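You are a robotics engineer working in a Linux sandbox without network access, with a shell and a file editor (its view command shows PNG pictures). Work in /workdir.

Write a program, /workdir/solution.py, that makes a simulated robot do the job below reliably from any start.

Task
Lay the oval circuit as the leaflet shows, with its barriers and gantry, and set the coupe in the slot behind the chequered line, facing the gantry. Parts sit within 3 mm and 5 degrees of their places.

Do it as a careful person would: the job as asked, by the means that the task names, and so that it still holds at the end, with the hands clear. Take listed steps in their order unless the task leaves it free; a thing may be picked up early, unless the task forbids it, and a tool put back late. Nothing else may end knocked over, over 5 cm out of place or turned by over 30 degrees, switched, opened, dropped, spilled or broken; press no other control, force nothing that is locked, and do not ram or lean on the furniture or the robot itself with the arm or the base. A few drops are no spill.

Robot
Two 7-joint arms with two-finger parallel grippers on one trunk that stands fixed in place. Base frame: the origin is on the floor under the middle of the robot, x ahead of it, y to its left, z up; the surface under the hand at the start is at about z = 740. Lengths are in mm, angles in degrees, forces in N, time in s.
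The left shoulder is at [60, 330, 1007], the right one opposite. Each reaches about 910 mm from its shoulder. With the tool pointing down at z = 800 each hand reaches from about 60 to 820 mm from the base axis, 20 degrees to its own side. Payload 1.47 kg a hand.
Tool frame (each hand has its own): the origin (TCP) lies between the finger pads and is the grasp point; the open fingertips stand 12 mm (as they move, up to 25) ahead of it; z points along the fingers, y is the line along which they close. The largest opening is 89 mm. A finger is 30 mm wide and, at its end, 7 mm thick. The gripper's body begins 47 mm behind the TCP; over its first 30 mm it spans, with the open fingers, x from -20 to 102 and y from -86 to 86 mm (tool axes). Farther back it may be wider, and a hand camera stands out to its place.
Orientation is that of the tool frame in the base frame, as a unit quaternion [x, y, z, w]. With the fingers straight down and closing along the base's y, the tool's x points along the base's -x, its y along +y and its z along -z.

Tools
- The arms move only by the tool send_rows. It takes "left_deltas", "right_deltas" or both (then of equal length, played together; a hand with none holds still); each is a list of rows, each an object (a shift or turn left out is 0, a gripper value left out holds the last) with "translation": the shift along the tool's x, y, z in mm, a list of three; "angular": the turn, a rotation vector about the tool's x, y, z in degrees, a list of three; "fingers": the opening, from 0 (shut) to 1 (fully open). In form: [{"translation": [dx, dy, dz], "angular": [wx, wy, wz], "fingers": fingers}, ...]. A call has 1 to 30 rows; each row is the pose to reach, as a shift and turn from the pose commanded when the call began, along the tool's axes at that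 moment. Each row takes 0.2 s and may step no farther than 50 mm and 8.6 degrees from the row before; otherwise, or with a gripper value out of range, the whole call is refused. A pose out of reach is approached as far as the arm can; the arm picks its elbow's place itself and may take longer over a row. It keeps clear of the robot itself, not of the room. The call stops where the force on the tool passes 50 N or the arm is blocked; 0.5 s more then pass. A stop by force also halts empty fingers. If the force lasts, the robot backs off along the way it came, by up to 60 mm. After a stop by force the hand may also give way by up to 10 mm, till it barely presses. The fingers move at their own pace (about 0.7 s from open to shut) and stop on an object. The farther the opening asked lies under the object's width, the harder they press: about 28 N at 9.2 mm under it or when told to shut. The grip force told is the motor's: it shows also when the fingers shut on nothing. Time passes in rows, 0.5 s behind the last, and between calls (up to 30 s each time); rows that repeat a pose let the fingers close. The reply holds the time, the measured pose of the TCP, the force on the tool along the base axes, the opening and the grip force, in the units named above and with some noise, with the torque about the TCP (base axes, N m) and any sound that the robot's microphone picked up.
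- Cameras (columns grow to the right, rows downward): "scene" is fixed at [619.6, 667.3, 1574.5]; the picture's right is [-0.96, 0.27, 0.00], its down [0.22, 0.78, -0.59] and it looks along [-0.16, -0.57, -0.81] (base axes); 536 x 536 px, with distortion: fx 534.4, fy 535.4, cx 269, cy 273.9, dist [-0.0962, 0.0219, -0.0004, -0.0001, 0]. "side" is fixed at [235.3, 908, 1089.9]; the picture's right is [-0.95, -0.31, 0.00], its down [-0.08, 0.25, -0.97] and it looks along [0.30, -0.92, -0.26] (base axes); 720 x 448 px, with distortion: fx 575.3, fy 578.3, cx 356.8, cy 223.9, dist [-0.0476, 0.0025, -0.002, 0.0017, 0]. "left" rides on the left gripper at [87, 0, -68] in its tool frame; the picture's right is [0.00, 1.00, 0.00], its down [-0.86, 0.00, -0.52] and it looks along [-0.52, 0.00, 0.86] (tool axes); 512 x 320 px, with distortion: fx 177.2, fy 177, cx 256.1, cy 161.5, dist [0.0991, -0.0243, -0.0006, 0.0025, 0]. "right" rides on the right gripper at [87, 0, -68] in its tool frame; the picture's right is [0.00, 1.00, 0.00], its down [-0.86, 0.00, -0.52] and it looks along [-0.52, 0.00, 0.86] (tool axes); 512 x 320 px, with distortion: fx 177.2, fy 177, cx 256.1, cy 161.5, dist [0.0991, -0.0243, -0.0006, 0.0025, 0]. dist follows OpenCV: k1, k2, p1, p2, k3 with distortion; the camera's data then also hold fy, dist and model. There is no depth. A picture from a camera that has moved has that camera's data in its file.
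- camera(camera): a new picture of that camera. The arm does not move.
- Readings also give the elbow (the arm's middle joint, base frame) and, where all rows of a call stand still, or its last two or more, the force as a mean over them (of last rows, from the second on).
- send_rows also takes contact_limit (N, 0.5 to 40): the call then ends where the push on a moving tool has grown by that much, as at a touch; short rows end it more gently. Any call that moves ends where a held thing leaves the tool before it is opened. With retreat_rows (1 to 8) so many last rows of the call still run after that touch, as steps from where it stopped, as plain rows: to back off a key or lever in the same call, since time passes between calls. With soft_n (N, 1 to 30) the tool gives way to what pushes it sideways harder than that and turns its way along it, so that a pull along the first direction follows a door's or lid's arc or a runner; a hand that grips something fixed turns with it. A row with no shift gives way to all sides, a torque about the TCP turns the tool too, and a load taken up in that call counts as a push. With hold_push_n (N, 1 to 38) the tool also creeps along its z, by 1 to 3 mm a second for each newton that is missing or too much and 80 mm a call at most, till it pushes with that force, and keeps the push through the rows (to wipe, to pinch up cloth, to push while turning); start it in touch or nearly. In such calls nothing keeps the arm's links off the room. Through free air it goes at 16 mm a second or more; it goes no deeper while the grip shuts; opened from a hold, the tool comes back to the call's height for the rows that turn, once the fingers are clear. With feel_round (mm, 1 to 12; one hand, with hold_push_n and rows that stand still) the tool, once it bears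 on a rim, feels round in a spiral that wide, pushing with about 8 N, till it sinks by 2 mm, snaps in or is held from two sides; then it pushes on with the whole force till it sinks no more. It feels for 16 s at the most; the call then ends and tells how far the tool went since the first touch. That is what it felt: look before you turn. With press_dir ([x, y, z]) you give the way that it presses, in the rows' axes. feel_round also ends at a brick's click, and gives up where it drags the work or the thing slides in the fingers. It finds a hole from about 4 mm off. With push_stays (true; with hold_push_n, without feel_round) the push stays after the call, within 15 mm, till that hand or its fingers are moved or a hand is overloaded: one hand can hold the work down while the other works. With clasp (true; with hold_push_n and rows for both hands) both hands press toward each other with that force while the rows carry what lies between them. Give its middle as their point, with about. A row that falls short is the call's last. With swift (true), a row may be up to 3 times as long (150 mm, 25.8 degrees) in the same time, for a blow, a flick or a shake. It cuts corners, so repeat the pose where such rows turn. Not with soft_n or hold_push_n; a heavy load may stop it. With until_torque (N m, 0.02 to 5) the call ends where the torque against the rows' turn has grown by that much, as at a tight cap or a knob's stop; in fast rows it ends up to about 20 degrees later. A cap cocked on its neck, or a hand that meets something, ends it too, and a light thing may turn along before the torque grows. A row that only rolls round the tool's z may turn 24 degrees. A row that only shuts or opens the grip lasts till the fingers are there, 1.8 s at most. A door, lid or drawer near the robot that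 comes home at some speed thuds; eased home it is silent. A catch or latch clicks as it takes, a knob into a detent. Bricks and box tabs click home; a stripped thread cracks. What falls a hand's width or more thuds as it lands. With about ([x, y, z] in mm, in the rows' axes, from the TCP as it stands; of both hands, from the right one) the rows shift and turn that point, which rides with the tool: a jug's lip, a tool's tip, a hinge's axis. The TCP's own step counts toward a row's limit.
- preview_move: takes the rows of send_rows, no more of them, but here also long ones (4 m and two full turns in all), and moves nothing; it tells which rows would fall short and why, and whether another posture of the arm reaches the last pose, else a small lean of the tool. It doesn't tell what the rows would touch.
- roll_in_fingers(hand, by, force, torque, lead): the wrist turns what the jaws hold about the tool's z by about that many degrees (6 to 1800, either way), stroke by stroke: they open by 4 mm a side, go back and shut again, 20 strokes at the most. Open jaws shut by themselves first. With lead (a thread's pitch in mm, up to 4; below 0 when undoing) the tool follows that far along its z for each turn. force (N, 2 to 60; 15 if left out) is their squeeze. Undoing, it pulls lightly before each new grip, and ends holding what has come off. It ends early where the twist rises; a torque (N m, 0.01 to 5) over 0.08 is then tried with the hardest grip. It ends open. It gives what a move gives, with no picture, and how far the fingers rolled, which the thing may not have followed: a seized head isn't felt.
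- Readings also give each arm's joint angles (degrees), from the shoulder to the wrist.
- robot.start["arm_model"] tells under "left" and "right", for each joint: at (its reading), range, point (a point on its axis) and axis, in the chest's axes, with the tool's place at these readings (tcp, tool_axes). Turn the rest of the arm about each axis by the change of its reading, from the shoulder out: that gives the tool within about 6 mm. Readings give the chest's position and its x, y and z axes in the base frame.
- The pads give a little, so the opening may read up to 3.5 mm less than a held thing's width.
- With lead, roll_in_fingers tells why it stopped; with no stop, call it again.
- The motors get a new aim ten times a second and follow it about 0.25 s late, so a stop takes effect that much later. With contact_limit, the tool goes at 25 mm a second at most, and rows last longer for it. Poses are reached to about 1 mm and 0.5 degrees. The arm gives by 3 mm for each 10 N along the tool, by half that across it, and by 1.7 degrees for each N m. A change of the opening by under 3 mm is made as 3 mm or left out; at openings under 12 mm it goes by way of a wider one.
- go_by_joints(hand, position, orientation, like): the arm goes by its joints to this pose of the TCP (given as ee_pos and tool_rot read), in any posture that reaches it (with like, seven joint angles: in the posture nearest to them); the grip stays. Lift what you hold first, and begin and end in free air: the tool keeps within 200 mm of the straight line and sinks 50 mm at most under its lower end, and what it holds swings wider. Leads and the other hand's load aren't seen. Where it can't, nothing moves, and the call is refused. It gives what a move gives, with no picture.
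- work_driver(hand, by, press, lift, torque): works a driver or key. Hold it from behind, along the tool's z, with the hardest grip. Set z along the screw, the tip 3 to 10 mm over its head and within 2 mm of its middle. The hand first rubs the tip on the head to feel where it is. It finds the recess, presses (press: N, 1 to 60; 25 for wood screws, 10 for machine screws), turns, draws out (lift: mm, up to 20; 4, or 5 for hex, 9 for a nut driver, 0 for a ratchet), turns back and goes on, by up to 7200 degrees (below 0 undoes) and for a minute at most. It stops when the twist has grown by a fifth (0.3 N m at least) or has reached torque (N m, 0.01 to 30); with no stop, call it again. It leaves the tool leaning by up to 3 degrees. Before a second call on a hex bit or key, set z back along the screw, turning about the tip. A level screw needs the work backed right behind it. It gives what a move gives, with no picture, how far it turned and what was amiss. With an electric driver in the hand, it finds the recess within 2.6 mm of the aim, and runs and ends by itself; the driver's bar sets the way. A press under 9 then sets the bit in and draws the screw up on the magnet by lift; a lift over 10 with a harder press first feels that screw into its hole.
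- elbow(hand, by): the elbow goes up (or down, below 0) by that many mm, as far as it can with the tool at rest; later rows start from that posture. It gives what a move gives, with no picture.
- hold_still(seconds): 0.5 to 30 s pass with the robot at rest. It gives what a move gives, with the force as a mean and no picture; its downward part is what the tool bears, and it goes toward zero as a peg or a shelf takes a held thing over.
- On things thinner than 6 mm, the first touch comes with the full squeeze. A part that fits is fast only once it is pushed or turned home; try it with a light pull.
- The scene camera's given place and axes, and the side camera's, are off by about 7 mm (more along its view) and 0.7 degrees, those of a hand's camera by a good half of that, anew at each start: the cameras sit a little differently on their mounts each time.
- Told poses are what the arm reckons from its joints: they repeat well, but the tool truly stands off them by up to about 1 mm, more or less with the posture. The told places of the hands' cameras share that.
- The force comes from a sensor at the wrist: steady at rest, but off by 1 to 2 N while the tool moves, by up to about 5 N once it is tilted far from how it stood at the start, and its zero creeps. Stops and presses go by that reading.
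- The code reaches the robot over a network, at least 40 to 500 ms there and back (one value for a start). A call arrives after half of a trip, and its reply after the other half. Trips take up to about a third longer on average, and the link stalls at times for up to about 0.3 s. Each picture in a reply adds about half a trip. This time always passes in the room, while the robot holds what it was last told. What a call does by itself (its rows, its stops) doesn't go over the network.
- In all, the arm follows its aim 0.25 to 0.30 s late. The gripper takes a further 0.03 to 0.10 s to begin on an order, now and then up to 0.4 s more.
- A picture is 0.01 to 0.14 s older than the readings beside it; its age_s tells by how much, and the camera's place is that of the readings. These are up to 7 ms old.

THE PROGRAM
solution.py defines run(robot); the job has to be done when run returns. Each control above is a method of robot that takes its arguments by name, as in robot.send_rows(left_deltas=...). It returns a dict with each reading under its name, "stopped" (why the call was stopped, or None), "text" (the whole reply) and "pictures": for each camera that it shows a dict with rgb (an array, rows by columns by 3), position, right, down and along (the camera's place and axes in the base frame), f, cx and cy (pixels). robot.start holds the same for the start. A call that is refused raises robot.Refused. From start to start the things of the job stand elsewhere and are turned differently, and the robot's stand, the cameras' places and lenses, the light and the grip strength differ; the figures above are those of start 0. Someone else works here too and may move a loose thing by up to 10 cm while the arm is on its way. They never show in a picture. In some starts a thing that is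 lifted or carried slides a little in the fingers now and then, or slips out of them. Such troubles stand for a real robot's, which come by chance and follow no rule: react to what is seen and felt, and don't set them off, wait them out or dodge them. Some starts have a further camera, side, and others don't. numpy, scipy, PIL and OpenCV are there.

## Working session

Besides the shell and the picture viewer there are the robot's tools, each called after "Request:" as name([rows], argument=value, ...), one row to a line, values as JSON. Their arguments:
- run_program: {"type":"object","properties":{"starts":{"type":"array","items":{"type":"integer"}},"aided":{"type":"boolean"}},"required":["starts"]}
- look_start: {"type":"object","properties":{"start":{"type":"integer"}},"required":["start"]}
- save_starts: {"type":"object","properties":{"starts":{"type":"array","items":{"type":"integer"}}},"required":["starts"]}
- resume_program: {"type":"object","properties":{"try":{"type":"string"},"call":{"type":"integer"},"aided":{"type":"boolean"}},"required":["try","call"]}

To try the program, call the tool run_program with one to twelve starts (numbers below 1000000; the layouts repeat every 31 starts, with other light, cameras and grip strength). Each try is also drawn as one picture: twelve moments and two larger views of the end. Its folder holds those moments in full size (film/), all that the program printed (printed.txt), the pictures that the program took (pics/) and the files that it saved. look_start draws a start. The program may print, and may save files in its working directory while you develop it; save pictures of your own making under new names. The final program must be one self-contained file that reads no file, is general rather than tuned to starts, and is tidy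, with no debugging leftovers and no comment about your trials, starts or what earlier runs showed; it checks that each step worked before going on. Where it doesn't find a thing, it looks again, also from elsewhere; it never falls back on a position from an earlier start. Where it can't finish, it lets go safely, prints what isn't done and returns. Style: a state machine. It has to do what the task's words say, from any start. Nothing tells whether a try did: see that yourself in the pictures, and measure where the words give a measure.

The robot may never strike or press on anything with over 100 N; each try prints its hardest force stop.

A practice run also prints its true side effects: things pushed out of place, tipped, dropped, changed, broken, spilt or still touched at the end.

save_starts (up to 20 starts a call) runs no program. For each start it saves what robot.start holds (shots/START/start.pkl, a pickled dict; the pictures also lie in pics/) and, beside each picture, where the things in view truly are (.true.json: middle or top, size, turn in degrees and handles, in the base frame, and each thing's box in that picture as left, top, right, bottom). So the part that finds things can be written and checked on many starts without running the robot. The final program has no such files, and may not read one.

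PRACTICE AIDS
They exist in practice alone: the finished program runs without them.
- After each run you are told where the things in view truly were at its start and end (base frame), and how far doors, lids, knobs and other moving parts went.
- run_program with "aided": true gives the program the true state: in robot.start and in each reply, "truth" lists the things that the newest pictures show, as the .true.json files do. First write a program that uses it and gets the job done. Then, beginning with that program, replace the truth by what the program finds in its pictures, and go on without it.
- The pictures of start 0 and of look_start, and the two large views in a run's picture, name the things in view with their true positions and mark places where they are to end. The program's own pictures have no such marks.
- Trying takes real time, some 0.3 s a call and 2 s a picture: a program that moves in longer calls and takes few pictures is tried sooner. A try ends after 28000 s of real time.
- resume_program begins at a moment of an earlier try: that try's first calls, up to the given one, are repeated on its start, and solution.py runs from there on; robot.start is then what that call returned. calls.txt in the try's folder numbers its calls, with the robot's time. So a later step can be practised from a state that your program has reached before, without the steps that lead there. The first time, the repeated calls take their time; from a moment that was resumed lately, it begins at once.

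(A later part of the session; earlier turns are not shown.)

View /workdir/runs/003_start2/pics/000_scene.png

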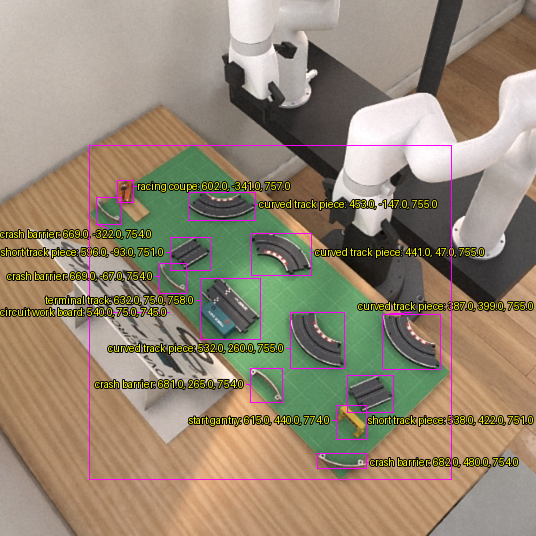

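```bash
cd /workdir; cat > tab.py <<'E'
import json,glob,pickle,sys
import numpy as np
def things(k):
    out={}
    for f in glob.glob(f'shots/{k}/pics/*.true.json'):
        for t in json.load(open(f))['things']:
            out[(t['name'],tuple(t['centre']))]=t
    return list(out.values())
if __name__=='__main__':
  for k in list(range(33))+[62,93,124]:
    T=things(k)
    s=pickle.load(open(f'shots/{k}/start.pkl','rb'))
    b=[t for t in T if t['name'].startswith('circuit')][0]
    tt=[t for t in T if t['name'].startswith('term')]
    print(k,len(T),'board',b['centre'],b['yaw'],'term',[(t['centre'],t['yaw']) for t in tt],len(s['pictures']), [ (t['name'][:7],t['tilt']) for t in T if t['tilt']], sorted(set(t['name'] for t in T)-{'curved track piece','crash barrier','short track piece','start gantry','racing coupe','circuit work board','terminal track'}))
E
python3 tab.py; python3 -c "
from tab import *
for k in (5,10):
    for t in things(k): print(k,t)
"
```

```text
0 14 board [540.0, 25.0, 745.0] -90.0 term [([632.0, 25.0, 758.0], -90.0)] 4 [('crash b', 14)] []
1 14 board [590.0, -25.0, 745.0] -90.0 term [([682.0, -25.0, 758.0], -90.0)] 4 [('racing ', 8)] []
2 14 board [540.0, 75.0, 745.0] -90.0 term [([632.0, 75.0, 758.0], -90.0)] 4 [('racing ', 14)] []
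3 14 board [540.0, -75.0, 745.0] -90.0 term [([632.0, -75.0, 758.0], -90.0)] 4 [('racing ', 3)] []
4 14 board [590.0, 25.0, 745.0] -90.0 term [([682.0, 25.0, 758.0], -90.0)] 4 [] []
5 15 board [490.0, 75.0, 745.0] -90.0 term [([582.0, 75.0, 758.0], -90.0)] 4 [] ['circuit leaflet']
6 15 board [490.0, -25.0, 745.0] -90.0 term [([582.0, -25.0, 758.0], -90.0)] 4 [] ['circuit leaflet']
7 14 board [540.0, 75.0, 745.0] -90.0 term [([632.0, 75.0, 758.0], -90.0)] 4 [] []
8 14 board [590.0, 75.0, 745.0] -90.0 term [([682.0, 75.0, 758.0], -90.0)] 4 [('crash b', 15)] []
9 14 board [590.0, 75.0, 745.0] -90.0 term [([682.0, 75.0, 758.0], -90.0)] 4 [] []
10 13 board [640.0, 125.0, 745.0] -90.0 term [] 4 [('racing ', 8)] []
11 15 board [490.0, 25.0, 745.0] -90.0 term [([582.0, 25.0, 758.0], -90.0)] 4 [] ['circuit leaflet']
12 14 board [590.0, 125.0, 745.0] -90.0 term [([682.0, 125.0, 758.0], -90.0)] 4 [] []
13 14 board [590.0, 75.0, 745.0] -90.0 term [([682.0, 75.0, 758.0], -90.0)] 4 [] []
14 15 board [540.0, 75.0, 745.0] -90.0 term [([632.0, 75.0, 758.0], -90.0)] 4 [] ['circuit leaflet']
15 14 board [590.0, -75.0, 745.0] -90.0 term [([682.0, -75.0, 758.0], -90.0)] 4 [] []
16 15 board [540.0, -75.0, 745.0] -90.0 term [([632.0, -75.0, 758.0], -90.0)] 4 [('racing ', 14)] ['circuit leaflet']
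17 14 board [640.0, 125.0, 745.0] -90.0 term [([732.0, 125.0, 758.0], -90.0)] 4 [('curved ', 5)] []
18 15 board [490.0, -25.0, 745.0] -90.0 term [([582.0, -25.0, 758.0], -90.0)] 4 [('racing ', 5)] ['circuit leaflet']
19 14 board [590.0, -25.0, 745.0] -90.0 term [([682.0, -25.0, 758.0], -90.0)] 4 [] []
20 15 board [490.0, 75.0, 745.0] -90.0 term [([582.0, 75.0, 758.0], -90.0)] 4 [('crash b', 14)] ['circuit leaflet']
21 14 board [590.0, 75.0, 745.0] -90.0 term [([682.0, 75.0, 758.0], -90.0)] 4 [] []
22 14 board [590.0, -75.0, 745.0] -90.0 term [([682.0, -75.0, 758.0], -90.0)] 4 [] []
23 14 board [640.0, -75.0, 745.0] -90.0 term [([732.0, -75.0, 758.0], -90.0)] 4 [] []
24 14 board [640.0, 75.0, 745.0] -90.0 term [([732.0, 75.0, 758.0], -90.0)] 4 [] []
25 15 board [490.0, -25.0, 745.0] -90.0 term [([582.0, -25.0, 758.0], -90.0)] 4 [] ['circuit leaflet']
26 15 board [590.0, 125.0, 745.0] -90.0 term [([682.0, 125.0, 758.0], -90.0)] 4 [('racing ', 5)] ['circuit leaflet']
27 14 board [590.0, -25.0, 745.0] -90.0 term [([682.0, -25.0, 758.0], -90.0)] 4 [('racing ', 2)] []
28 14 board [590.0, 25.0, 745.0] -90.0 term [([682.0, 25.0, 758.0], -90.0)] 4 [('crash b', 15)] []
29 15 board [540.0, 125.0, 745.0] -90.0 term [([632.0, 125.0, 758.0], -90.0)] 4 [('crash b', 14)] ['circuit leaflet']
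30 15 board [540.0, 75.0, 745.0] -90.0 term [([632.0, 75.0, 758.0], -90.0)] 4 [('racing ', 9)] ['circuit leaflet']
31 15 board [540.0, 25.0, 745.0] -90.0 term [([632.0, 25.0, 758.0], -90.0)] 4 [('crash b', 14)] ['circuit leaflet']
32 14 board [590.0, -25.0, 745.0] -90.0 term [([682.0, -25.0, 758.0], -90.0)] 4 [('racing ', 8)] []
62 15 board [828.0, -40.0, 873.0] -88.0 term [([632.0, 25.0, 758.0], -90.0)] 4 [('crash b', 14)] ['circuit leaflet']
93 15 board [540.0, 25.0, 745.0] -90.0 term [([632.0, 25.0, 758.0], -90.0)] 4 [('crash b', 14)] ['circuit leaflet']
124 15 board [540.0, 25.0, 745.0] -90.0 term [([632.0, 25.0, 758.0], -90.0)] 4 [('crash b', 14)] ['circuit leaflet']
5 {'name': 'curved track piece', 'centre': [340.0, -316.0, 755.0], 'size': [161.0, 73.0, 18.0], 'yaw': 86.0, 'tilt': 0, 'foot_top_z': [746.0, 764.0], 'box': [-10, 46, 4, 71]}
5 {'name': 'crash barrier', 'centre': [631.0, -115.0, 754.0], 'size': [94.0, 17.0, 16.0], 'yaw': -90.0, 'tilt': 0, 'foot_top_z': [746.0, 762.0], 'box': [113, 180, 154, 189]}
5 {'name': 'curved track piece', 'centre': [342.0, 482.0, 755.0], 'size': [161.0, 73.0, 18.0], 'yaw': -83.0, 'tilt': 0, 'foot_top_z': [746.0, 764.0], 'box': [364, 22, 475, 80]}
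5 {'name': 'crash barrier', 'centre': [631.0, 265.0, 754.0], 'size': [94.0, 17.0, 16.0], 'yaw': -90.0, 'tilt': 0, 'foot_top_z': [746.0, 762.0], 'box': [261, 179, 296, 188]}
5 {'name': 'curved track piece', 'centre': [448.0, -347.0, 755.0], 'size': [161.0, 73.0, 18.0], 'yaw': -104.0, 'tilt': 0, 'foot_top_z': [746.0, 764.0], 'box': [-10, 99, 28, 136]}
5 {'name': 'crash barrier', 'centre': [631.0, -260.0, 754.0], 'size': [94.0, 17.0, 16.0], 'yaw': -90.0, 'tilt': 0, 'foot_top_z': [746.0, 762.0], 'box': [50, 181, 95, 190]}
5 {'name': 'curved track piece', 'centre': [502.0, 490.0, 755.0], 'size': [161.0, 73.0, 18.0], 'yaw': -92.0, 'tilt': 0, 'foot_top_z': [746.0, 764.0], 'box': [345, 121, 425, 154]}
5 {'name': 'crash barrier', 'centre': [635.0, 457.0, 754.0], 'size': [94.0, 17.0, 16.0], 'yaw': 71.0, 'tilt': 0, 'foot_top_z': [746.0, 762.0], 'box': [335, 177, 370, 192]}
5 {'name': 'short track piece', 'centre': [518.0, 213.0, 751.0], 'size': [79.0, 56.0, 10.0], 'yaw': -159.0, 'tilt': 0, 'foot_top_z': [746.0, 756.0], 'box': [243, 127, 275, 162]}
5 {'name': 'short track piece', 'centre': [559.0, -123.0, 751.0], 'size': [79.0, 56.0, 10.0], 'yaw': -173.0, 'tilt': 0, 'foot_top_z': [746.0, 756.0], 'box': [98, 144, 139, 176]}
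5 {'name': 'start gantry', 'centre': [565.0, 440.0, 774.0], 'size': [20.0, 57.0, 56.0], 'yaw': 0.0, 'tilt': 0, 'foot_top_z': [746.0, 802.0], 'box': [338, 157, 377, 177]}
5 {'name': 'racing coupe', 'centre': [565.0, -291.0, 759.0], 'size': [71.0, 33.0, 22.0], 'yaw': -90.0, 'tilt': 0, 'foot_top_z': [748.0, 770.0], 'box': [22, 157, 61, 171]}
5 {'name': 'circuit work board', 'centre': [490.0, 75.0, 745.0], 'size': [860.0, 330.0, 11.0], 'yaw': -90.0, 'tilt': 0, 'foot_top_z': [740.0, 751.0], 'box': [-10, 40, 423, 191]}
5 {'name': 'terminal track', 'centre': [582.0, 75.0, 758.0], 'size': [144.0, 90.0, 24.0], 'yaw': -90.0, 'tilt': 0, 'foot_top_z': [746.0, 770.0], 'box': [172, 151, 234, 186]}
5 {'name': 'circuit leaflet', 'centre': [784.0, 125.0, 873.0], 'size': [420.0, 193.0, 265.0], 'yaw': -86.0, 'tilt': 0, 'foot_top_z': [740.0, 1005.0], 'box': [143, 193, 322, 325]}
10 {'name': 'curved track piece', 'centre': [558.0, 29.0, 755.0], 'size': [161.0, 73.0, 18.0], 'yaw': 171.0, 'tilt': 0, 'foot_top_z': [746.0, 764.0], 'box': [146, 143, 179, 195]}
10 {'name': 'crash barrier', 'centre': [781.0, -65.0, 754.0], 'size': [94.0, 17.0, 16.0], 'yaw': -90.0, 'tilt': 0, 'foot_top_z': [746.0, 762.0]}
10 {'name': 'curved track piece', 'centre': [573.0, 302.0, 755.0], 'size': [161.0, 73.0, 18.0], 'yaw': -175.0, 'tilt': 0, 'foot_top_z': [746.0, 764.0], 'box': [252, 149, 281, 198]}
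10 {'name': 'crash barrier', 'centre': [781.0, 315.0, 754.0], 'size': [94.0, 17.0, 16.0], 'yaw': -90.0, 'tilt': 0, 'foot_top_z': [746.0, 762.0], 'box': [254, 224, 283, 231]}
10 {'name': 'curved track piece', 'centre': [675.0, -136.0, 755.0], 'size': [161.0, 73.0, 18.0], 'yaw': 3.0, 'tilt': 0, 'foot_top_z': [746.0, 764.0], 'box': [95, 181, 135, 225]}
10 {'name': 'crash barrier', 'centre': [770.0, -242.0, 754.0], 'size': [94.0, 17.0, 16.0], 'yaw': 100.0, 'tilt': 0, 'foot_top_z': [746.0, 762.0], 'box': [73, 222, 107, 232]}
10 {'name': 'curved track piece', 'centre': [502.0, 497.0, 755.0], 'size': [161.0, 73.0, 18.0], 'yaw': -59.0, 'tilt': 0, 'foot_top_z': [746.0, 764.0], 'box': [314, 132, 383, 170]}
10 {'name': 'crash barrier', 'centre': [781.0, 460.0, 754.0], 'size': [94.0, 17.0, 16.0], 'yaw': -90.0, 'tilt': 0, 'foot_top_z': [746.0, 762.0], 'box': [298, 224, 328, 232]}
10 {'name': 'short track piece', 'centre': [637.0, 171.0, 751.0], 'size': [79.0, 56.0, 10.0], 'yaw': 103.0, 'tilt': 0, 'foot_top_z': [746.0, 756.0], 'box': [204, 183, 236, 203]}
10 {'name': 'short track piece', 'centre': [539.0, -296.0, 751.0], 'size': [79.0, 56.0, 10.0], 'yaw': 93.0, 'tilt': 0, 'foot_top_z': [746.0, 756.0], 'box': [-1, 153, 48, 175]}
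10 {'name': 'start gantry', 'centre': [715.0, 490.0, 774.0], 'size': [20.0, 57.0, 56.0], 'yaw': 0.0, 'tilt': 0, 'foot_top_z': [746.0, 802.0], 'box': [316, 210, 343, 228]}
10 {'name': 'racing coupe', 'centre': [697.0, -289.0, 757.0], 'size': [71.0, 33.0, 22.0], 'yaw': -106.0, 'tilt': 8, 'foot_top_z': [740.0, 773.0], 'box': [46, 204, 75, 220]}
10 {'name': 'circuit work board', 'centre': [640.0, 125.0, 745.0], 'size': [860.0, 330.0, 11.0], 'yaw': -90.0, 'tilt': 0, 'foot_top_z': [740.0, 751.0], 'box': [4, 139, 369, 235]}
```

```bash
cd /workdir; cat > base_explore.py <<'E'
import numpy as np, pickle, time
from scipy.spatial.transform import Rotation as Rot
DOWN = Rot.from_quat([0,1,0,0]).as_matrix()
def rz(a): return Rot.from_euler('z',a,degrees=True).as_matrix()
def ry(a): return Rot.from_euler('y',a,degrees=True).as_matrix()
def rx(a): return Rot.from_euler('x',a,degrees=True).as_matrix()
class Arm:
    def __init__(s,robot,name):
        s.robot,s.name=robot,name
        s.take(robot.start); s.p,s.R=s.mp.copy(),s.mR.copy()
    def take(s,r):
        s.r=r
        s.mp=np.array(r[s.name+'_ee_pos'],float); s.mR=Rot.from_quat(r[s.name+'_tool_rot']).as_matrix()
    def move(s,p,R=None,fingers=None,step=40,hold=0,**kw):
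        p=np.array(p,float); R=s.R if R is None else R
        while True:
            d=s.R.T@(p-s.p); w=Rot.from_matrix(s.R.T@R).as_rotvec(degrees=True)
            n=max(1,int(np.ceil(max(np.linalg.norm(d)/step,np.linalg.norm(w)/8))))
            m=min(n,30-hold)
            rows=[dict(translation=(d*(i+1)/n).tolist(),angular=(w*(i+1)/n).tolist()) for i in range(m)]
            if m==n: rows+= [dict(rows[-1]) for _ in range(hold)]
            if fingers is not None:
                for r in rows: r['fingers']=fingers
            r=s.robot.send_rows(**{s.name+'_deltas':rows},**kw)
            s.take(r)
            if r['stopped']:
                print('STOP',r['stopped']); s.p,s.R=s.mp.copy(),s.mR.copy(); return r
            s.p=s.p+s.R@d*m/n; s.R=s.R@Rot.from_rotvec(w*m/n,degrees=True).as_matrix()
            if m==n: break
        print(s.name,'at',s.mp,'err',np.round(s.mp-s.p,2),np.round(Rot.from_matrix(s.mR@s.R.T).as_rotvec(degrees=True),2),'t',r['t'],list(r['pictures']))
        return r
    def cam_to(s,c,R,**kw):
        return s.move(np.array(c)-R@np.array([87,0,-68.]),R,**kw)
SHOTS=[]
def shot(robot,name,tag):
    r=robot.camera(camera=name)
    p=dict(r['pictures'][name]); p['tag']=tag; p['cam']=name
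    p['read']={k:v for k,v in r.items() if k not in('pictures','text')}
    SHOTS.append(p); return p
def dump(): pickle.dump(SHOTS,open('shots.pkl','wb'))
E
cat base_explore.py > solution.py; cat >> solution.py <<'E'
def run(robot):
    L=Arm(robot,'left'); Rr=Arm(robot,'right')
    print(robot.start.keys())
    r=Rr.move([350,-450,1050]); print(r['text'])
    R=ry(-26)@DOWN
    n=np.array([-0.84,0,0.54])
    for (x,z) in ((870,950),(825,880),(785,820)):
        for y in (100,0,-80,-170):
            c=np.array([x,y,z])+n*160
            L.cam_to(c,R)
            shot(robot,'left',f'leaf')
    dump()
    print(robot.camera(camera='left')['text'])
E
```

```text
(no output)
```

Request:
run_program(starts=[0], aided=true)

```text
start 0: the program ran to its end; ended at 27 s after 26 calls; force stops 0; side effects: pressed on wallx- with the arm or base; picture: runs/004_start0/film.png
truly, at the start (base frame, mm): curved track piece middle [425.0, -291.0, 755.0], turned -90.0 degrees; crash barrier middle [681.0, -165.0, 754.0], turned -90.0 degrees; curved track piece middle [390.0, 299.0, 755.0], turned 94.0 degrees; crash barrier middle [680.0, 215.0, 754.0], turned -90.0 degrees; curved track piece middle [521.0, -291.0, 755.0], turned -90.0 degrees; crash barrier middle [695.0, -318.0, 753.0], turned 170.0 degrees; curved track piece middle [521.0, 339.0, 755.0], turned -90.0 degrees; crash barrier middle [680.0, 360.0, 754.0], turned -90.0 degrees; short track piece middle [453.0, 152.0, 751.0], turned 112.0 degrees; short track piece middle [427.0, -110.0, 751.0], turned -50.0 degrees; start gantry middle [615.0, 390.0, 774.0], turned 0.0 degrees; racing coupe middle [615.0, -341.0, 759.0], turned -90.0 degrees; circuit work board middle [540.0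, 25.0, 745.0], turned -90.0 degrees; terminal track middle [632.0, 25.0, 758.0], turned -90.0 degrees
truly, at the end (base frame, mm): curved track piece middle [425.0, -291.0, 755.0], turned -90.0 degrees; crash barrier middle [681.0, -165.0, 754.0], turned -90.0 degrees; curved track piece middle [390.0, 299.0, 755.0], turned 94.0 degrees; crash barrier middle [680.0, 215.0, 754.0], turned -90.0 degrees; curved track piece middle [521.0, -291.0, 755.0], turned -90.0 degrees; crash barrier middle [695.0, -318.0, 753.0], turned 170.0 degrees; curved track piece middle [521.0, 339.0, 755.0], turned -90.0 degrees; crash barrier middle [680.0, 360.0, 754.0], turned -90.0 degrees; short track piece middle [453.0, 152.0, 751.0], turned 112.0 degrees; short track piece middle [427.0, -110.0, 751.0], turned -50.0 degrees; start gantry middle [615.0, 390.0, 774.0], turned 0.0 degrees; racing coupe middle [615.0, -341.0, 759.0], turned -90.0 degrees; terminal track middle [632.0, 25.0, 758.0], turned -90.0 degrees; circuit leaflet middle [828.0, -40.0, 873.0], turned -88.0 degrees; circuit work board middle [540.0, 25.0, 745.0], turned -90.0 degrees
'left_tool_rot', 'left_force', 'left_moment', 'left_opening', 'left_gripper_force', 'left_joint angles', 'left_elbow', 'right_ee_pos', 'right_tool_rot', 'right_force', 'right_moment', 'right_opening', 'right_gripper_force', 'right_joint angles', 'right_elbow', 'chest position', 'chest axes', 'truth', 'pictures', 'arm_model'])
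STOP stopped in row 5 (right hand): the arm was blocked (forearm on something outside); the commanded pose is now the measured one
t: 3.4
left_ee_pos: [401.8, 229.4, 1044.9]
left_tool_rot: [-0.001, 1.0, 0.0, 0.0]
left_force: [-0.2, 0.3, 0.4]
left_moment: [-0.03, -0.02, 0.01]
left_opening: 88.8
left_gripper_force: 0.1
left_joint angles: [36.7, -25.1, -16.5, 127.3, -7.1, 77.0, -156.6]
left_elbow: [6.0, 388.8, 1294.0]
right_ee_pos: [400.6, -264.2, 1035.0]
right_tool_rot: [-0.009, 1.0, -0.003, 0.004]
right_force: [-0.1, 0.1, 0.2]
right_moment: [0.0, -0.01, -0.01]
right_opening: 88.8
right_gripper_force: 0.1
right_joint angles: [70.7, -40.4, -44.3, 129.1, -27.6, 82.9, -143.3]
right_elbow: [40.8, -494.0, 1254.9]
right joints allow a turn about the tool's z of: [350.0, -80.0]
the right forearm leant on something, up to 85 N
chest position: [-0.1, 0.6, 1007.4]
chest axes: [[1.0, 0.0001, 0.0002], [-0.0001, 1.0, -0.0005], [-0.0002, 0.0005, 1.0]]
hardest press of base, trunk or arm so far: 85 N
stops so far: 1
stopped in row 5 (right hand): the arm was blocked (forearm on something outside); the commanded pose is now the measured one
left at [ 809.4  107.4 1015.9] err [-34.2    7.4    2.48] [0.   1.87 0.  ] t 6.6 []
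left at [ 807.9  103.5 1016.2] err [-35.7  103.5    2.78] [ 0.14  1.87 -0.09] t 7.7 []
left at [ 806.5   99.  1015.4] err [-37.1  179.     1.98] [ 0.03  1.87 -0.11] t 8.9 []
left at [ 805.5   92.3 1015. ] err [-38.1  262.3    1.58] [-0.2   1.63 -0.16] t 9.9 []
left at [759.7 362.1 946.2] err [-38.9  262.1    2.78] [-0.09  1.76 -0.14] t 12.7 []
left at [758.9 263.2 945.6] err [-39.7  263.2    2.18] [-0.09  1.76 -0.14] t 15.0 []
left at [758.9 182.8 946.4] err [-39.7  262.8    2.98] [-0.09  1.76 -0.14] t 16.4 []
left at [758.7  92.8 945.7] err [-39.9  262.8    2.28] [-0.09  1.76 -0.14] t 18.0 []
left at [717.8 361.6 886.6] err [-40.8  261.6    3.18] [-0.15  1.63 -0.39] t 20.3 []
left at [717.2 262.6 887.4] err [-41.4  262.6    3.98] [-0.06  1.65 -0.25] t 21.9 []
left at [717.7 182.2 887.5] err [-40.9  262.2    4.08] [-0.09  1.76 -0.14] t 24.0 []
left at [717.5  92.9 888.1] err [-41.1  262.9    4.68] [-0.09  1.76 -0.14] t 26.2 []
taken
```

View /workdir/runs/004_start0/film.png

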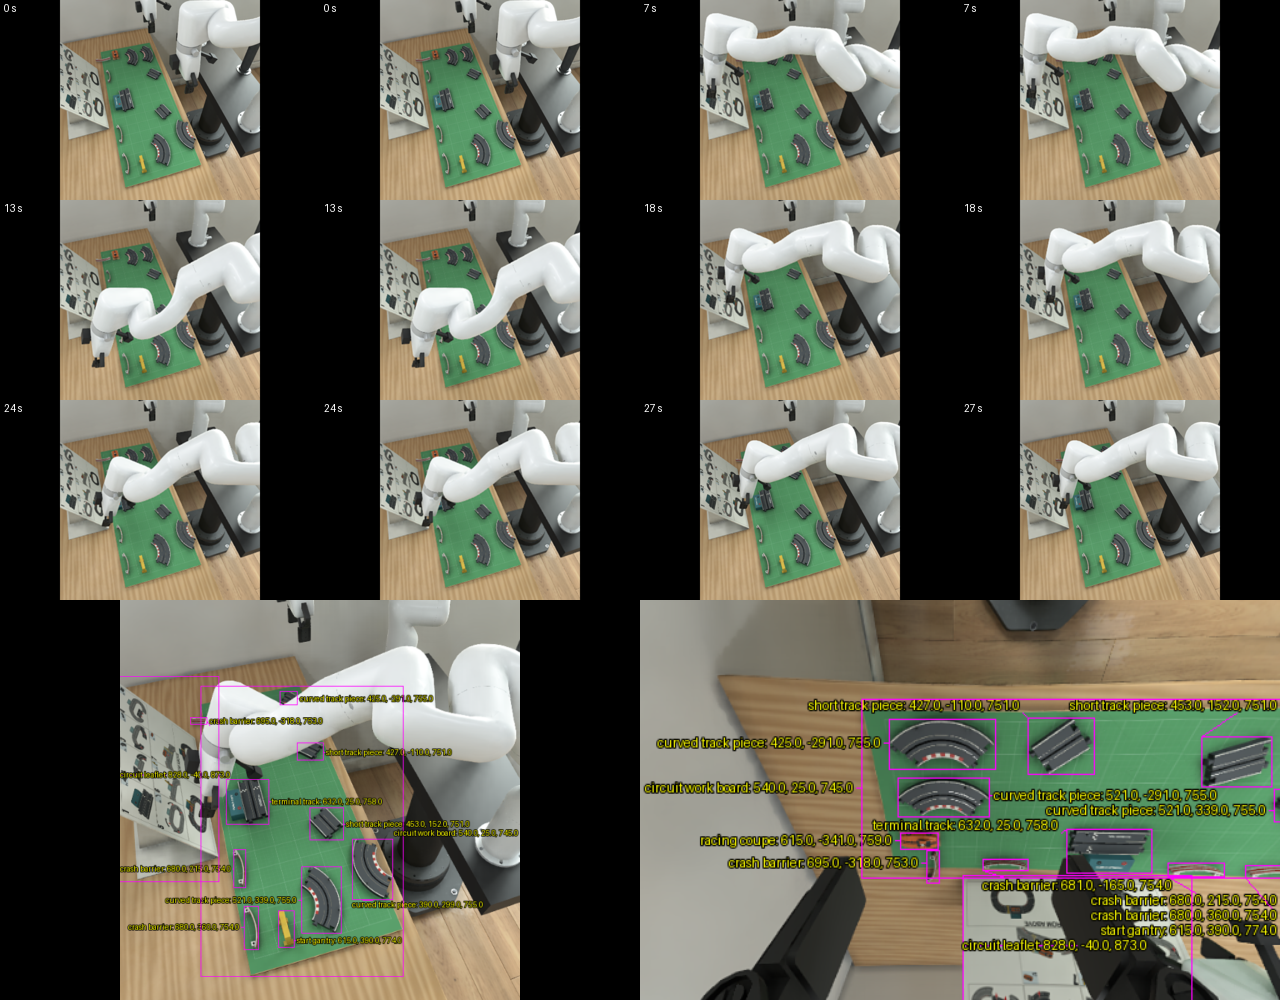

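```bash
cd /workdir; ls -R runs/004_start0 | head -70; cat runs/004_start0/calls.txt | head -10; ls
```

```text
runs/004_start0:
calls.txt
film
film.png
pics
printed.txt
shots.pkl
solution.py

runs/004_start0/film:
00_0s.png
01_0s.png
02_7s.png
03_7s.png
04_13s.png
05_13s.png
06_18s.png
07_18s.png
08_24s.png
09_24s.png
10_27s.png
11_27s.png

runs/004_start0/pics:
000_left.json
000_left.png
000_right.json
000_right.png
000_scene.json
000_scene.png
000_side.json
000_side.png
004_left.json
004_left.png
006_left.json
006_left.png
008_left.json
008_left.png
010_left.json
010_left.png
013_left.json
013_left.png
015_left.json
015_left.png
017_left.json
017_left.png
020_left.json
020_left.png
022_left.json
022_left.png
024_left.json
024_left.png
027_left.json
027_left.png
029_left.json
029_left.png
030_left.json
030_left.png
1 3.4 s send_rows
2 6.6 s send_rows
3 6.7 s camera
4 7.7 s send_rows
5 7.8 s camera
6 8.9 s send_rows
7 9.0 s camera
8 9.9 s send_rows
9 10.1 s camera
10 12.7 s send_rows
base_explore.py
pics
runs
shots
solution.py
start0
tab.py
v
```

```bash
cd /workdir; cat > geo.py <<'E'
import numpy as np, cv2, pickle
from PIL import Image
def project(p,X):
    X=np.asarray(X,float); d=X-np.asarray(p['position'])
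    z=d@np.asarray(p['along']); x=d@np.asarray(p['right'])/z; y=d@np.asarray(p['down'])/z
    k1,k2,p1,p2,k3=p.get('dist',[0]*5); r2=x*x+y*y; f=1+r2*(k1+r2*(k2+r2*k3))
    u=p['f']*(x*f+2*p1*x*y+p2*(r2+2*x*x))+p['cx']; v=p.get('fy',p['f'])*(y*f+p1*(r2+2*y*y)+2*p2*x*y)+p['cy']
    bad=(z<=0)|(r2>3.2)
    return np.stack([np.where(bad,-1e4,u),np.where(bad,-1e4,v)],-1)
def rays(p,uv):
    K=np.array([[p['f'],0,p['cx']],[0,p.get('fy',p['f']),p['cy']],[0,0,1]])
    n=cv2.undistortPointsIter(np.asarray(uv,float).reshape(-1,1,2),K,np.asarray(p['dist'],float),None,None,(3,50,1e-9)).reshape(-1,2)
    return n[:,:1]*np.asarray(p['right'])+n[:,1:]*np.asarray(p['down'])+np.asarray(p['along'])
def onplane(p,uv,z):
    d=rays(p,uv); c=np.asarray(p['position']); return c+d*((z-c[2])/d[:,2:])
def rect(p,o,a,b,w,h,s):
    """origin o, axis a to the right, b downward, w x h mm, s px/mm"""
    i,j=np.meshgrid((np.arange(int(w*s))+.5)/s,(np.arange(int(h*s))+.5)/s)
    X=np.asarray(o)+i[...,None]*np.asarray(a)+j[...,None]*np.asarray(b)
    uv=project(p,X).astype(np.float32)
    return cv2.remap(p['rgb'],uv[...,0],uv[...,1],cv2.INTER_CUBIC)
E
python3 -c "
from geo import *
S=pickle.load(open('runs/004_start0/shots.pkl','rb'))
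W=Image.new('RGB',(1024*2,640*2))
for i,k in enumerate((0,3,7,11)):
    W.paste(Image.fromarray(S[k]['rgb']).resize((1024,640),Image.LANCZOS),((i%2)*1024,(i//2)*640))
W.save('v/a.png')
"
```

```text
(no output)
```

View /workdir/v/a.png

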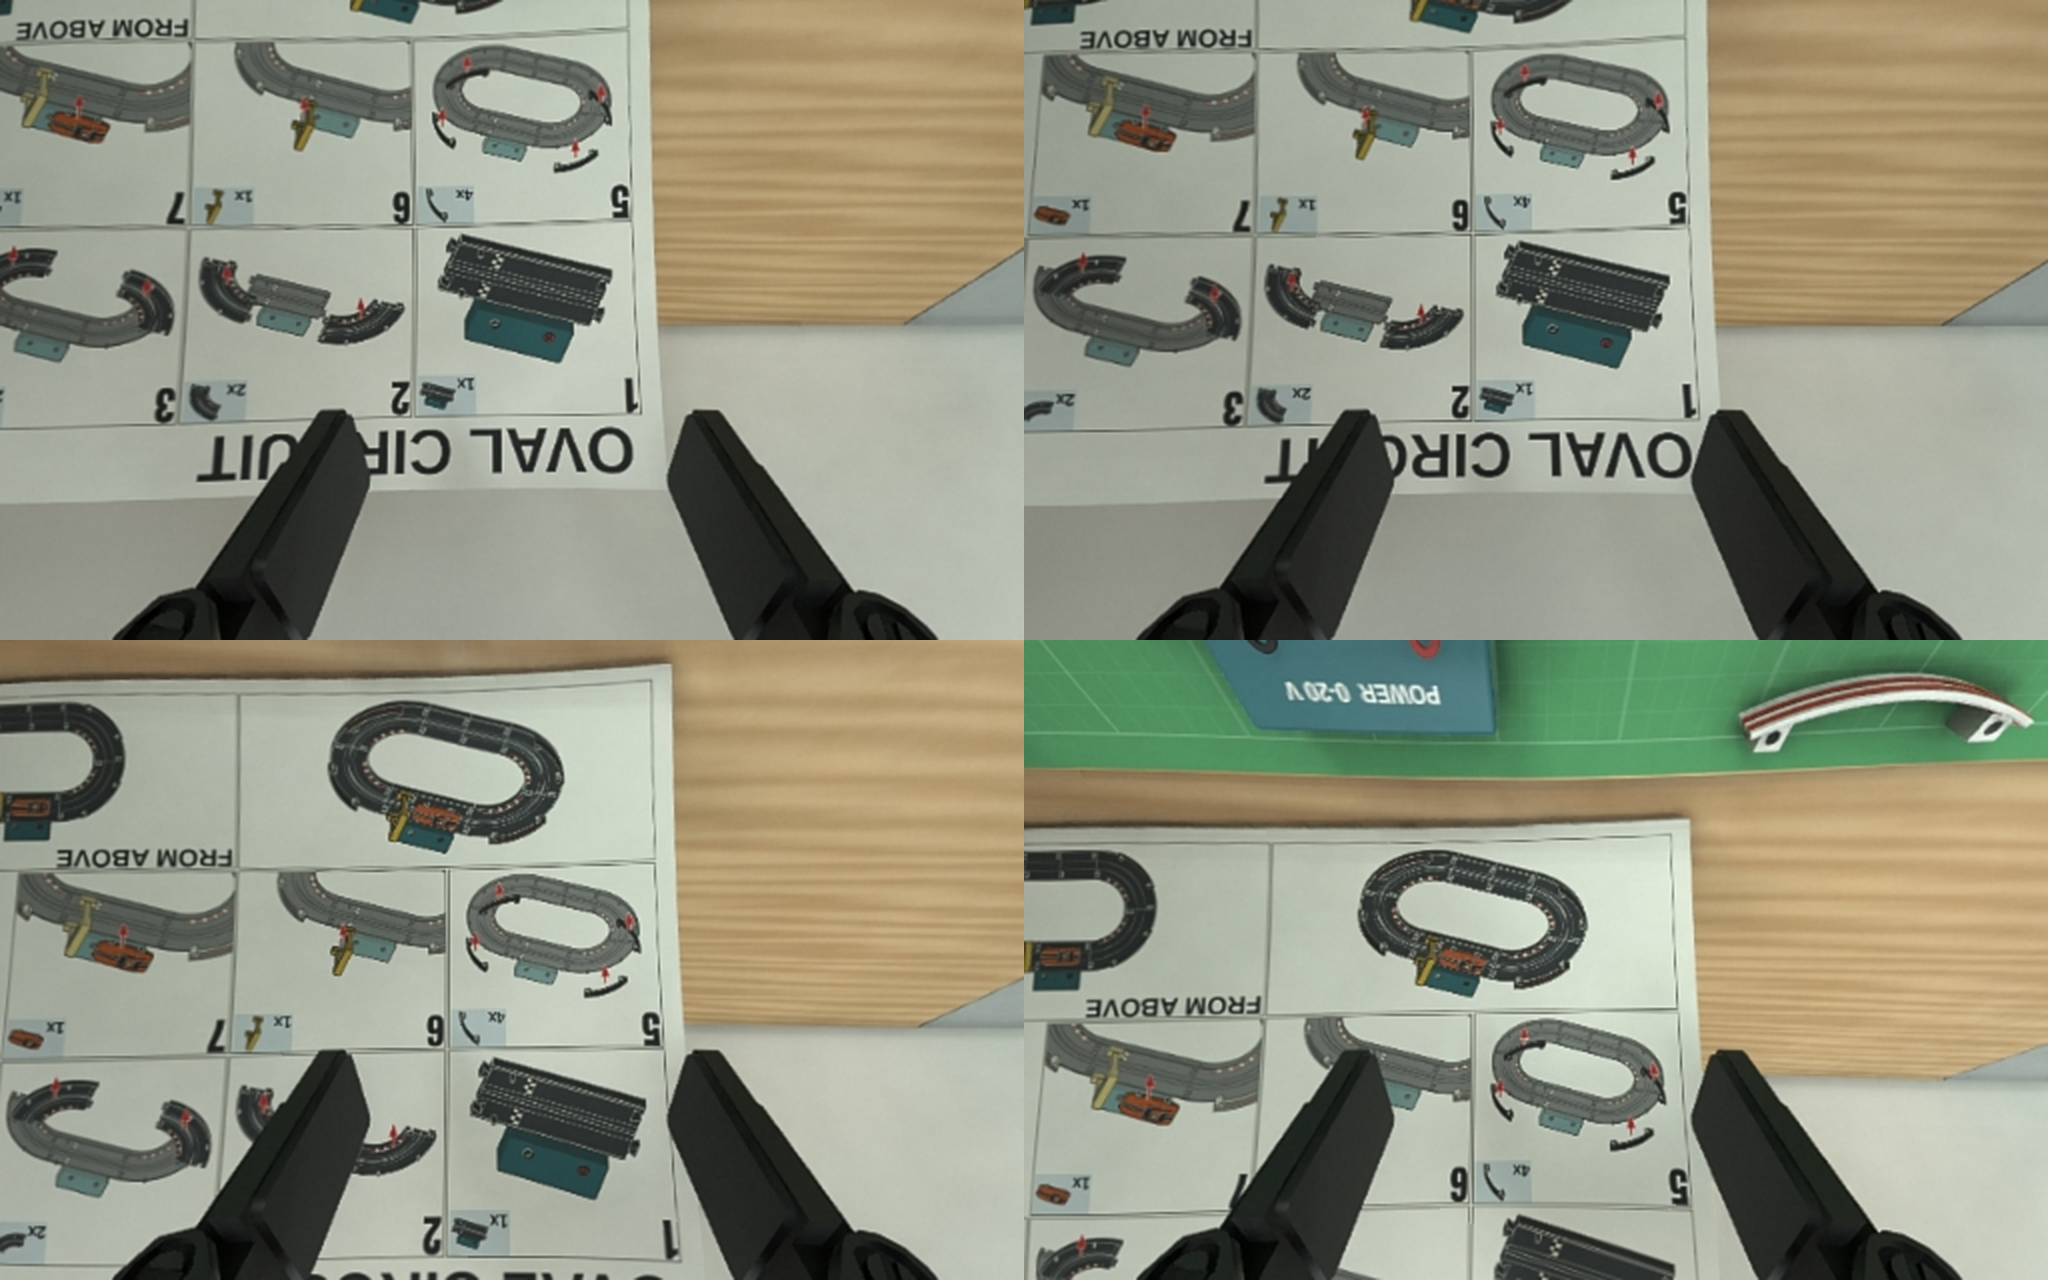

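```bash
cd /workdir; python3 -c "
from geo import *
from tab import things
from PIL import ImageDraw
W=Image.new('RGB',(400*6,350*4))
for i,k in enumerate(range(24)):
    s=pickle.load(open(f'shots/{k}/start.pkl','rb'))
    p=s['pictures']['right']
    im=rect(p,[1200,600,740],[0,-1,0],[-1,0,0],1600,1400,0.25)
    im=Image.fromarray(im); d=ImageDraw.Draw(im)
    for y in (-500,-600,-700): d.line([((600-y)/4,0),((600-y)/4,350)],fill='red')
    b=[t for t in things(k) if t['name'].startswith('circuit w')][0]['centre']
    d.text((3,3),f'{k} {b[:2]}',fill='yellow')
    W.paste(im,((i%6)*400,(i//6)*350))
W.save('v/a.png')
for k in range(31):
    s=pickle.load(open(f'shots/{k}/start.pkl','rb'))
    b=[t for t in things(k) if t['name'].startswith('circuit w')][0]['centre']
    print(k,b[:2],'R',s['right_ee_pos'],s['right_elbow'],s['right_joint angles'],'L',s['left_ee_pos'],s['left_elbow'],s['left_tool_rot'])
"
```

```text
0 [540.0, 25.0] R [427.4, -178.3, 1025.4] [86.2, -433.9, 1284.9] [81.9, -26.4, -49.8, 122.7, -20.4, 75.9, -139.5] L [401.8, 230.2, 1044.6] [5.0, 389.0, 1294.0] [0.0, 1.0, 0.0, 0.0]
1 [590.0, -25.0] R [420.4, -193.8, 1046.8] [81.9, -454.0, 1277.1] [81.7, -30.6, -48.2, 121.4, -22.7, 80.9, -138.5] L [408.6, 217.3, 1070.7] [15.0, 382.1, 1297.1] [0.0, 1.0, 0.0, 0.0]
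2 [540.0, 75.0] R [377.0, -104.7, 1067.4] [40.0, -367.1, 1302.1] [48.4, -17.8, -11.0, 118.2, -3.4, 79.3, -141.5] L [440.4, 241.7, 1041.9] [61.8, 442.0, 1282.9] [0.002, 1.0, -0.002, 0.002]
3 [540.0, -75.0] R [427.1, -178.0, 1035.6] [84.9, -434.0, 1285.0] [81.9, -26.4, -49.1, 121.1, -20.1, 77.6, -139.6] L [428.2, 175.7, 1002.0] [46.1, 358.3, 1302.9] [0.0, 1.0, 0.0, 0.0]
4 [590.0, 25.0] R [450.5, -104.8, 990.1] [86.2, -315.1, 1302.9] [30.1, -4.3, -0.1, 117.9, 0.0, 66.5, -150.0] L [329.2, 626.5, 1095.0] [26.8, 328.1, 1303.0] [0.0, 1.0, -0.001, 0.0]
5 [490.0, 75.0] R [385.2, -71.1, 1066.9] [50.1, -335.9, 1303.9] [36.8, -12.4, 1.5, 113.7, 0.3, 78.7, -141.7] L [413.9, 206.7, 1068.3] [86.0, 474.3, 1266.1] [0.0, 1.0, 0.0, 0.0]
6 [490.0, -25.0] R [441.8, -139.4, 1014.8] [94.9, -386.0, 1297.0] [83.4, -16.6, -51.1, 119.3, -13.4, 71.6, -142.1] L [427.6, 178.3, 1007.7] [45.0, 358.9, 1303.0] [-0.005, 1.0, -0.001, -0.002]
7 [540.0, 75.0] R [416.7, -200.8, 1074.2] [46.9, -411.9, 1292.9] [60.7, -23.8, -32.8, 118.4, -12.7, 82.2, -148.0] L [431.5, 167.1, 1055.1] [47.9, 356.1, 1303.2] [-0.001, 1.0, 0.0, 0.0]
8 [590.0, 75.0] R [451.4, -101.5, 1036.0] [82.9, -317.0, 1303.2] [30.4, -5.0, -0.1, 111.2, 0.0, 73.9, -149.7] L [391.6, 246.3, 1089.4] [75.0, 512.9, 1240.9] [0.0, 1.0, 0.0, 0.001]
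9 [590.0, 75.0] R [388.4, -53.5, 1068.3] [59.0, -325.9, 1305.2] [35.9, -9.8, 3.8, 110.8, 0.6, 78.9, -140.4] L [452.2, 233.5, 1003.5] [77.0, 434.2, 1286.0] [-0.001, 1.0, 0.0, 0.0]
10 [640.0, 125.0] R [448.1, -114.7, 1014.9] [79.0, -323.9, 1304.0] [36.8, -6.5, -7.4, 116.2, -1.0, 70.3, -150.3] L [368.5, 280.2, 1095.4] [11.1, 490.0, 1253.0] [-0.001, 1.0, 0.002, -0.001]
11 [490.0, 25.0] R [452.7, -97.4, 1017.0] [86.0, -313.1, 1303.0] [26.2, -4.2, 4.3, 113.3, 0.3, 70.8, -149.7] L [394.9, 241.0, 1047.1] [55.1, 496.0, 1254.0] [-0.001, 1.0, 0.0, 0.0]
12 [590.0, 125.0] R [460.6, -43.9, 1043.4] [113.8, -293.1, 1297.0] [29.0, 2.5, 6.7, 101.4, -0.3, 76.0, -144.2] L [358.9, 292.1, 1095.3] [21.1, 522.2, 1231.0] [0.0, 1.0, 0.0, 0.0]
13 [590.0, 75.0] R [388.2, -49.5, 1061.6] [61.2, -324.0, 1305.0] [36.0, -9.3, 4.1, 111.4, 0.7, 77.8, -140.1] L [437.9, 305.7, 998.7] [30.1, 424.0, 1288.0] [0.0, 1.0, -0.001, 0.001]
14 [540.0, 75.0] R [457.4, -69.8, 1011.2] [102.0, -301.9, 1300.0] [27.8, -0.4, 5.4, 110.1, 0.0, 70.3, -146.9] L [402.8, 308.7, 1078.3] [58.0, 534.1, 1224.2] [-0.001, 1.0, 0.0, 0.0]
15 [590.0, -75.0] R [414.3, -269.7, 1095.0] [87.0, -517.0, 1237.0] [86.0, -45.4, -48.8, 115.8, -32.8, 96.8, -137.3] L [446.9, 120.6, 1029.2] [76.0, 330.2, 1303.9] [-0.001, 1.0, 0.0, 0.0]
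16 [540.0, -75.0] R [394.8, -241.1, 1076.7] [56.9, -492.1, 1256.8] [76.1, -39.9, -42.6, 122.2, -25.8, 89.3, -139.0] L [488.4, 119.9, 1006.8] [107.1, 307.0, 1300.0] [-0.001, 1.0, -0.001, 0.001]
17 [640.0, 125.0] R [385.6, -67.3, 1064.6] [53.0, -335.0, 1305.1] [37.7, -11.9, 1.0, 113.5, 0.2, 78.4, -141.3] L [443.2, 333.5, 1016.8] [39.1, 468.0, 1270.0] [-0.001, 1.0, 0.001, -0.001]
18 [490.0, -25.0] R [384.6, -257.6, 1095.4] [49.0, -502.0, 1250.0] [74.8, -42.5, -40.5, 120.6, -26.2, 93.7, -139.2] L [442.1, 137.2, 1022.4] [67.1, 339.1, 1304.1] [0.0, 1.0, 0.0, 0.0]
19 [590.0, -25.0] R [406.8, -219.7, 1087.6] [69.0, -471.1, 1268.9] [78.7, -34.8, -43.9, 117.6, -23.3, 89.1, -139.3] L [451.8, 101.0, 1011.5] [85.0, 314.0, 1303.0] [0.0, 1.0, 0.0, 0.0]
20 [490.0, 75.0] R [443.2, -134.1, 998.1] [76.9, -344.0, 1304.1] [52.9, -9.4, -24.3, 121.0, -4.2, 67.7, -149.5] L [372.2, 274.7, 1093.5] [11.9, 485.0, 1257.1] [0.0, 1.0, 0.0, 0.0]
21 [590.0, 75.0] R [439.4, -145.4, 990.4] [95.0, -390.0, 1295.9] [83.5, -17.1, -52.4, 123.4, -14.6, 67.9, -142.0] L [435.6, 155.8, 1021.9] [56.1, 349.0, 1303.9] [0.0, 1.0, 0.0, 0.0]
22 [590.0, -75.0] R [376.6, -269.4, 1092.0] [41.0, -510.0, 1242.8] [73.4, -44.9, -39.7, 122.4, -27.1, 94.7, -139.4] L [499.1, 95.2, 1043.1] [125.1, 300.9, 1296.0] [0.0, 1.0, 0.0, 0.0]
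23 [640.0, -75.0] R [480.3, -283.2, 1024.1] [75.1, -415.1, 1292.2] [69.6, -20.5, -55.1, 118.4, -17.4, 74.4, -159.0] L [451.7, 99.8, 1008.7] [85.9, 314.1, 1303.1] [0.0, 1.0, 0.0, 0.0]
24 [640.0, 75.0] R [587.1, -306.8, 988.4] [174.1, -202.9, 1250.9] [65.8, 31.8, -79.1, 99.1, 32.1, 76.5, 160.2] L [432.1, 166.1, 1056.9] [49.1, 355.0, 1303.1] [-0.003, 1.0, 0.0, 0.0]
25 [490.0, -25.0] R [474.5, -183.2, 986.4] [133.9, -436.9, 1275.0] [102.0, -27.3, -71.8, 119.5, -27.3, 71.7, -138.6] L [459.0, 219.4, 1061.8] [72.0, 399.1, 1295.8] [-0.001, 1.0, -0.001, 0.0]
26 [590.0, 125.0] R [532.3, -17.1, 1044.0] [193.0, -275.0, 1267.7] [13.5, 19.4, 25.3, 81.3, -8.4, 81.1, -141.1] L [406.3, 346.9, 1040.0] [12.9, 183.1, 1262.2] [-0.001, 1.0, 0.0, 0.0]
27 [590.0, -25.0] R [445.1, -126.8, 1027.0] [75.0, -337.9, 1303.9] [47.0, -8.8, -17.9, 116.1, -2.8, 72.3, -149.8] L [435.4, 156.5, 1061.5] [55.1, 350.0, 1304.1] [0.0, 1.0, 0.0, 0.0]
28 [590.0, 25.0] R [501.4, -311.0, 986.1] [98.0, -441.2, 1281.0] [83.7, -24.4, -71.8, 119.3, -24.6, 70.5, -157.9] L [446.6, 122.6, 1025.6] [75.0, 330.9, 1304.0] [0.0, 1.0, -0.001, 0.001]
29 [540.0, 125.0] R [459.8, -53.3, 988.3] [114.1, -295.1, 1297.9] [26.8, 2.4, 8.0, 110.6, -0.4, 67.0, -145.0] L [383.1, 260.6, 1062.9] [27.9, 490.1, 1256.1] [0.0, 1.0, 0.0, -0.001]
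30 [540.0, 75.0] R [450.6, -102.9, 994.5] [85.0, -313.2, 1303.0] [25.7, -4.4, 4.3, 117.2, 0.3, 67.2, -150.3] L [471.7, 408.1, 1077.8] [94.9, 213.1, 1278.3] [0.0, 1.0, 0.001, 0.0]
```

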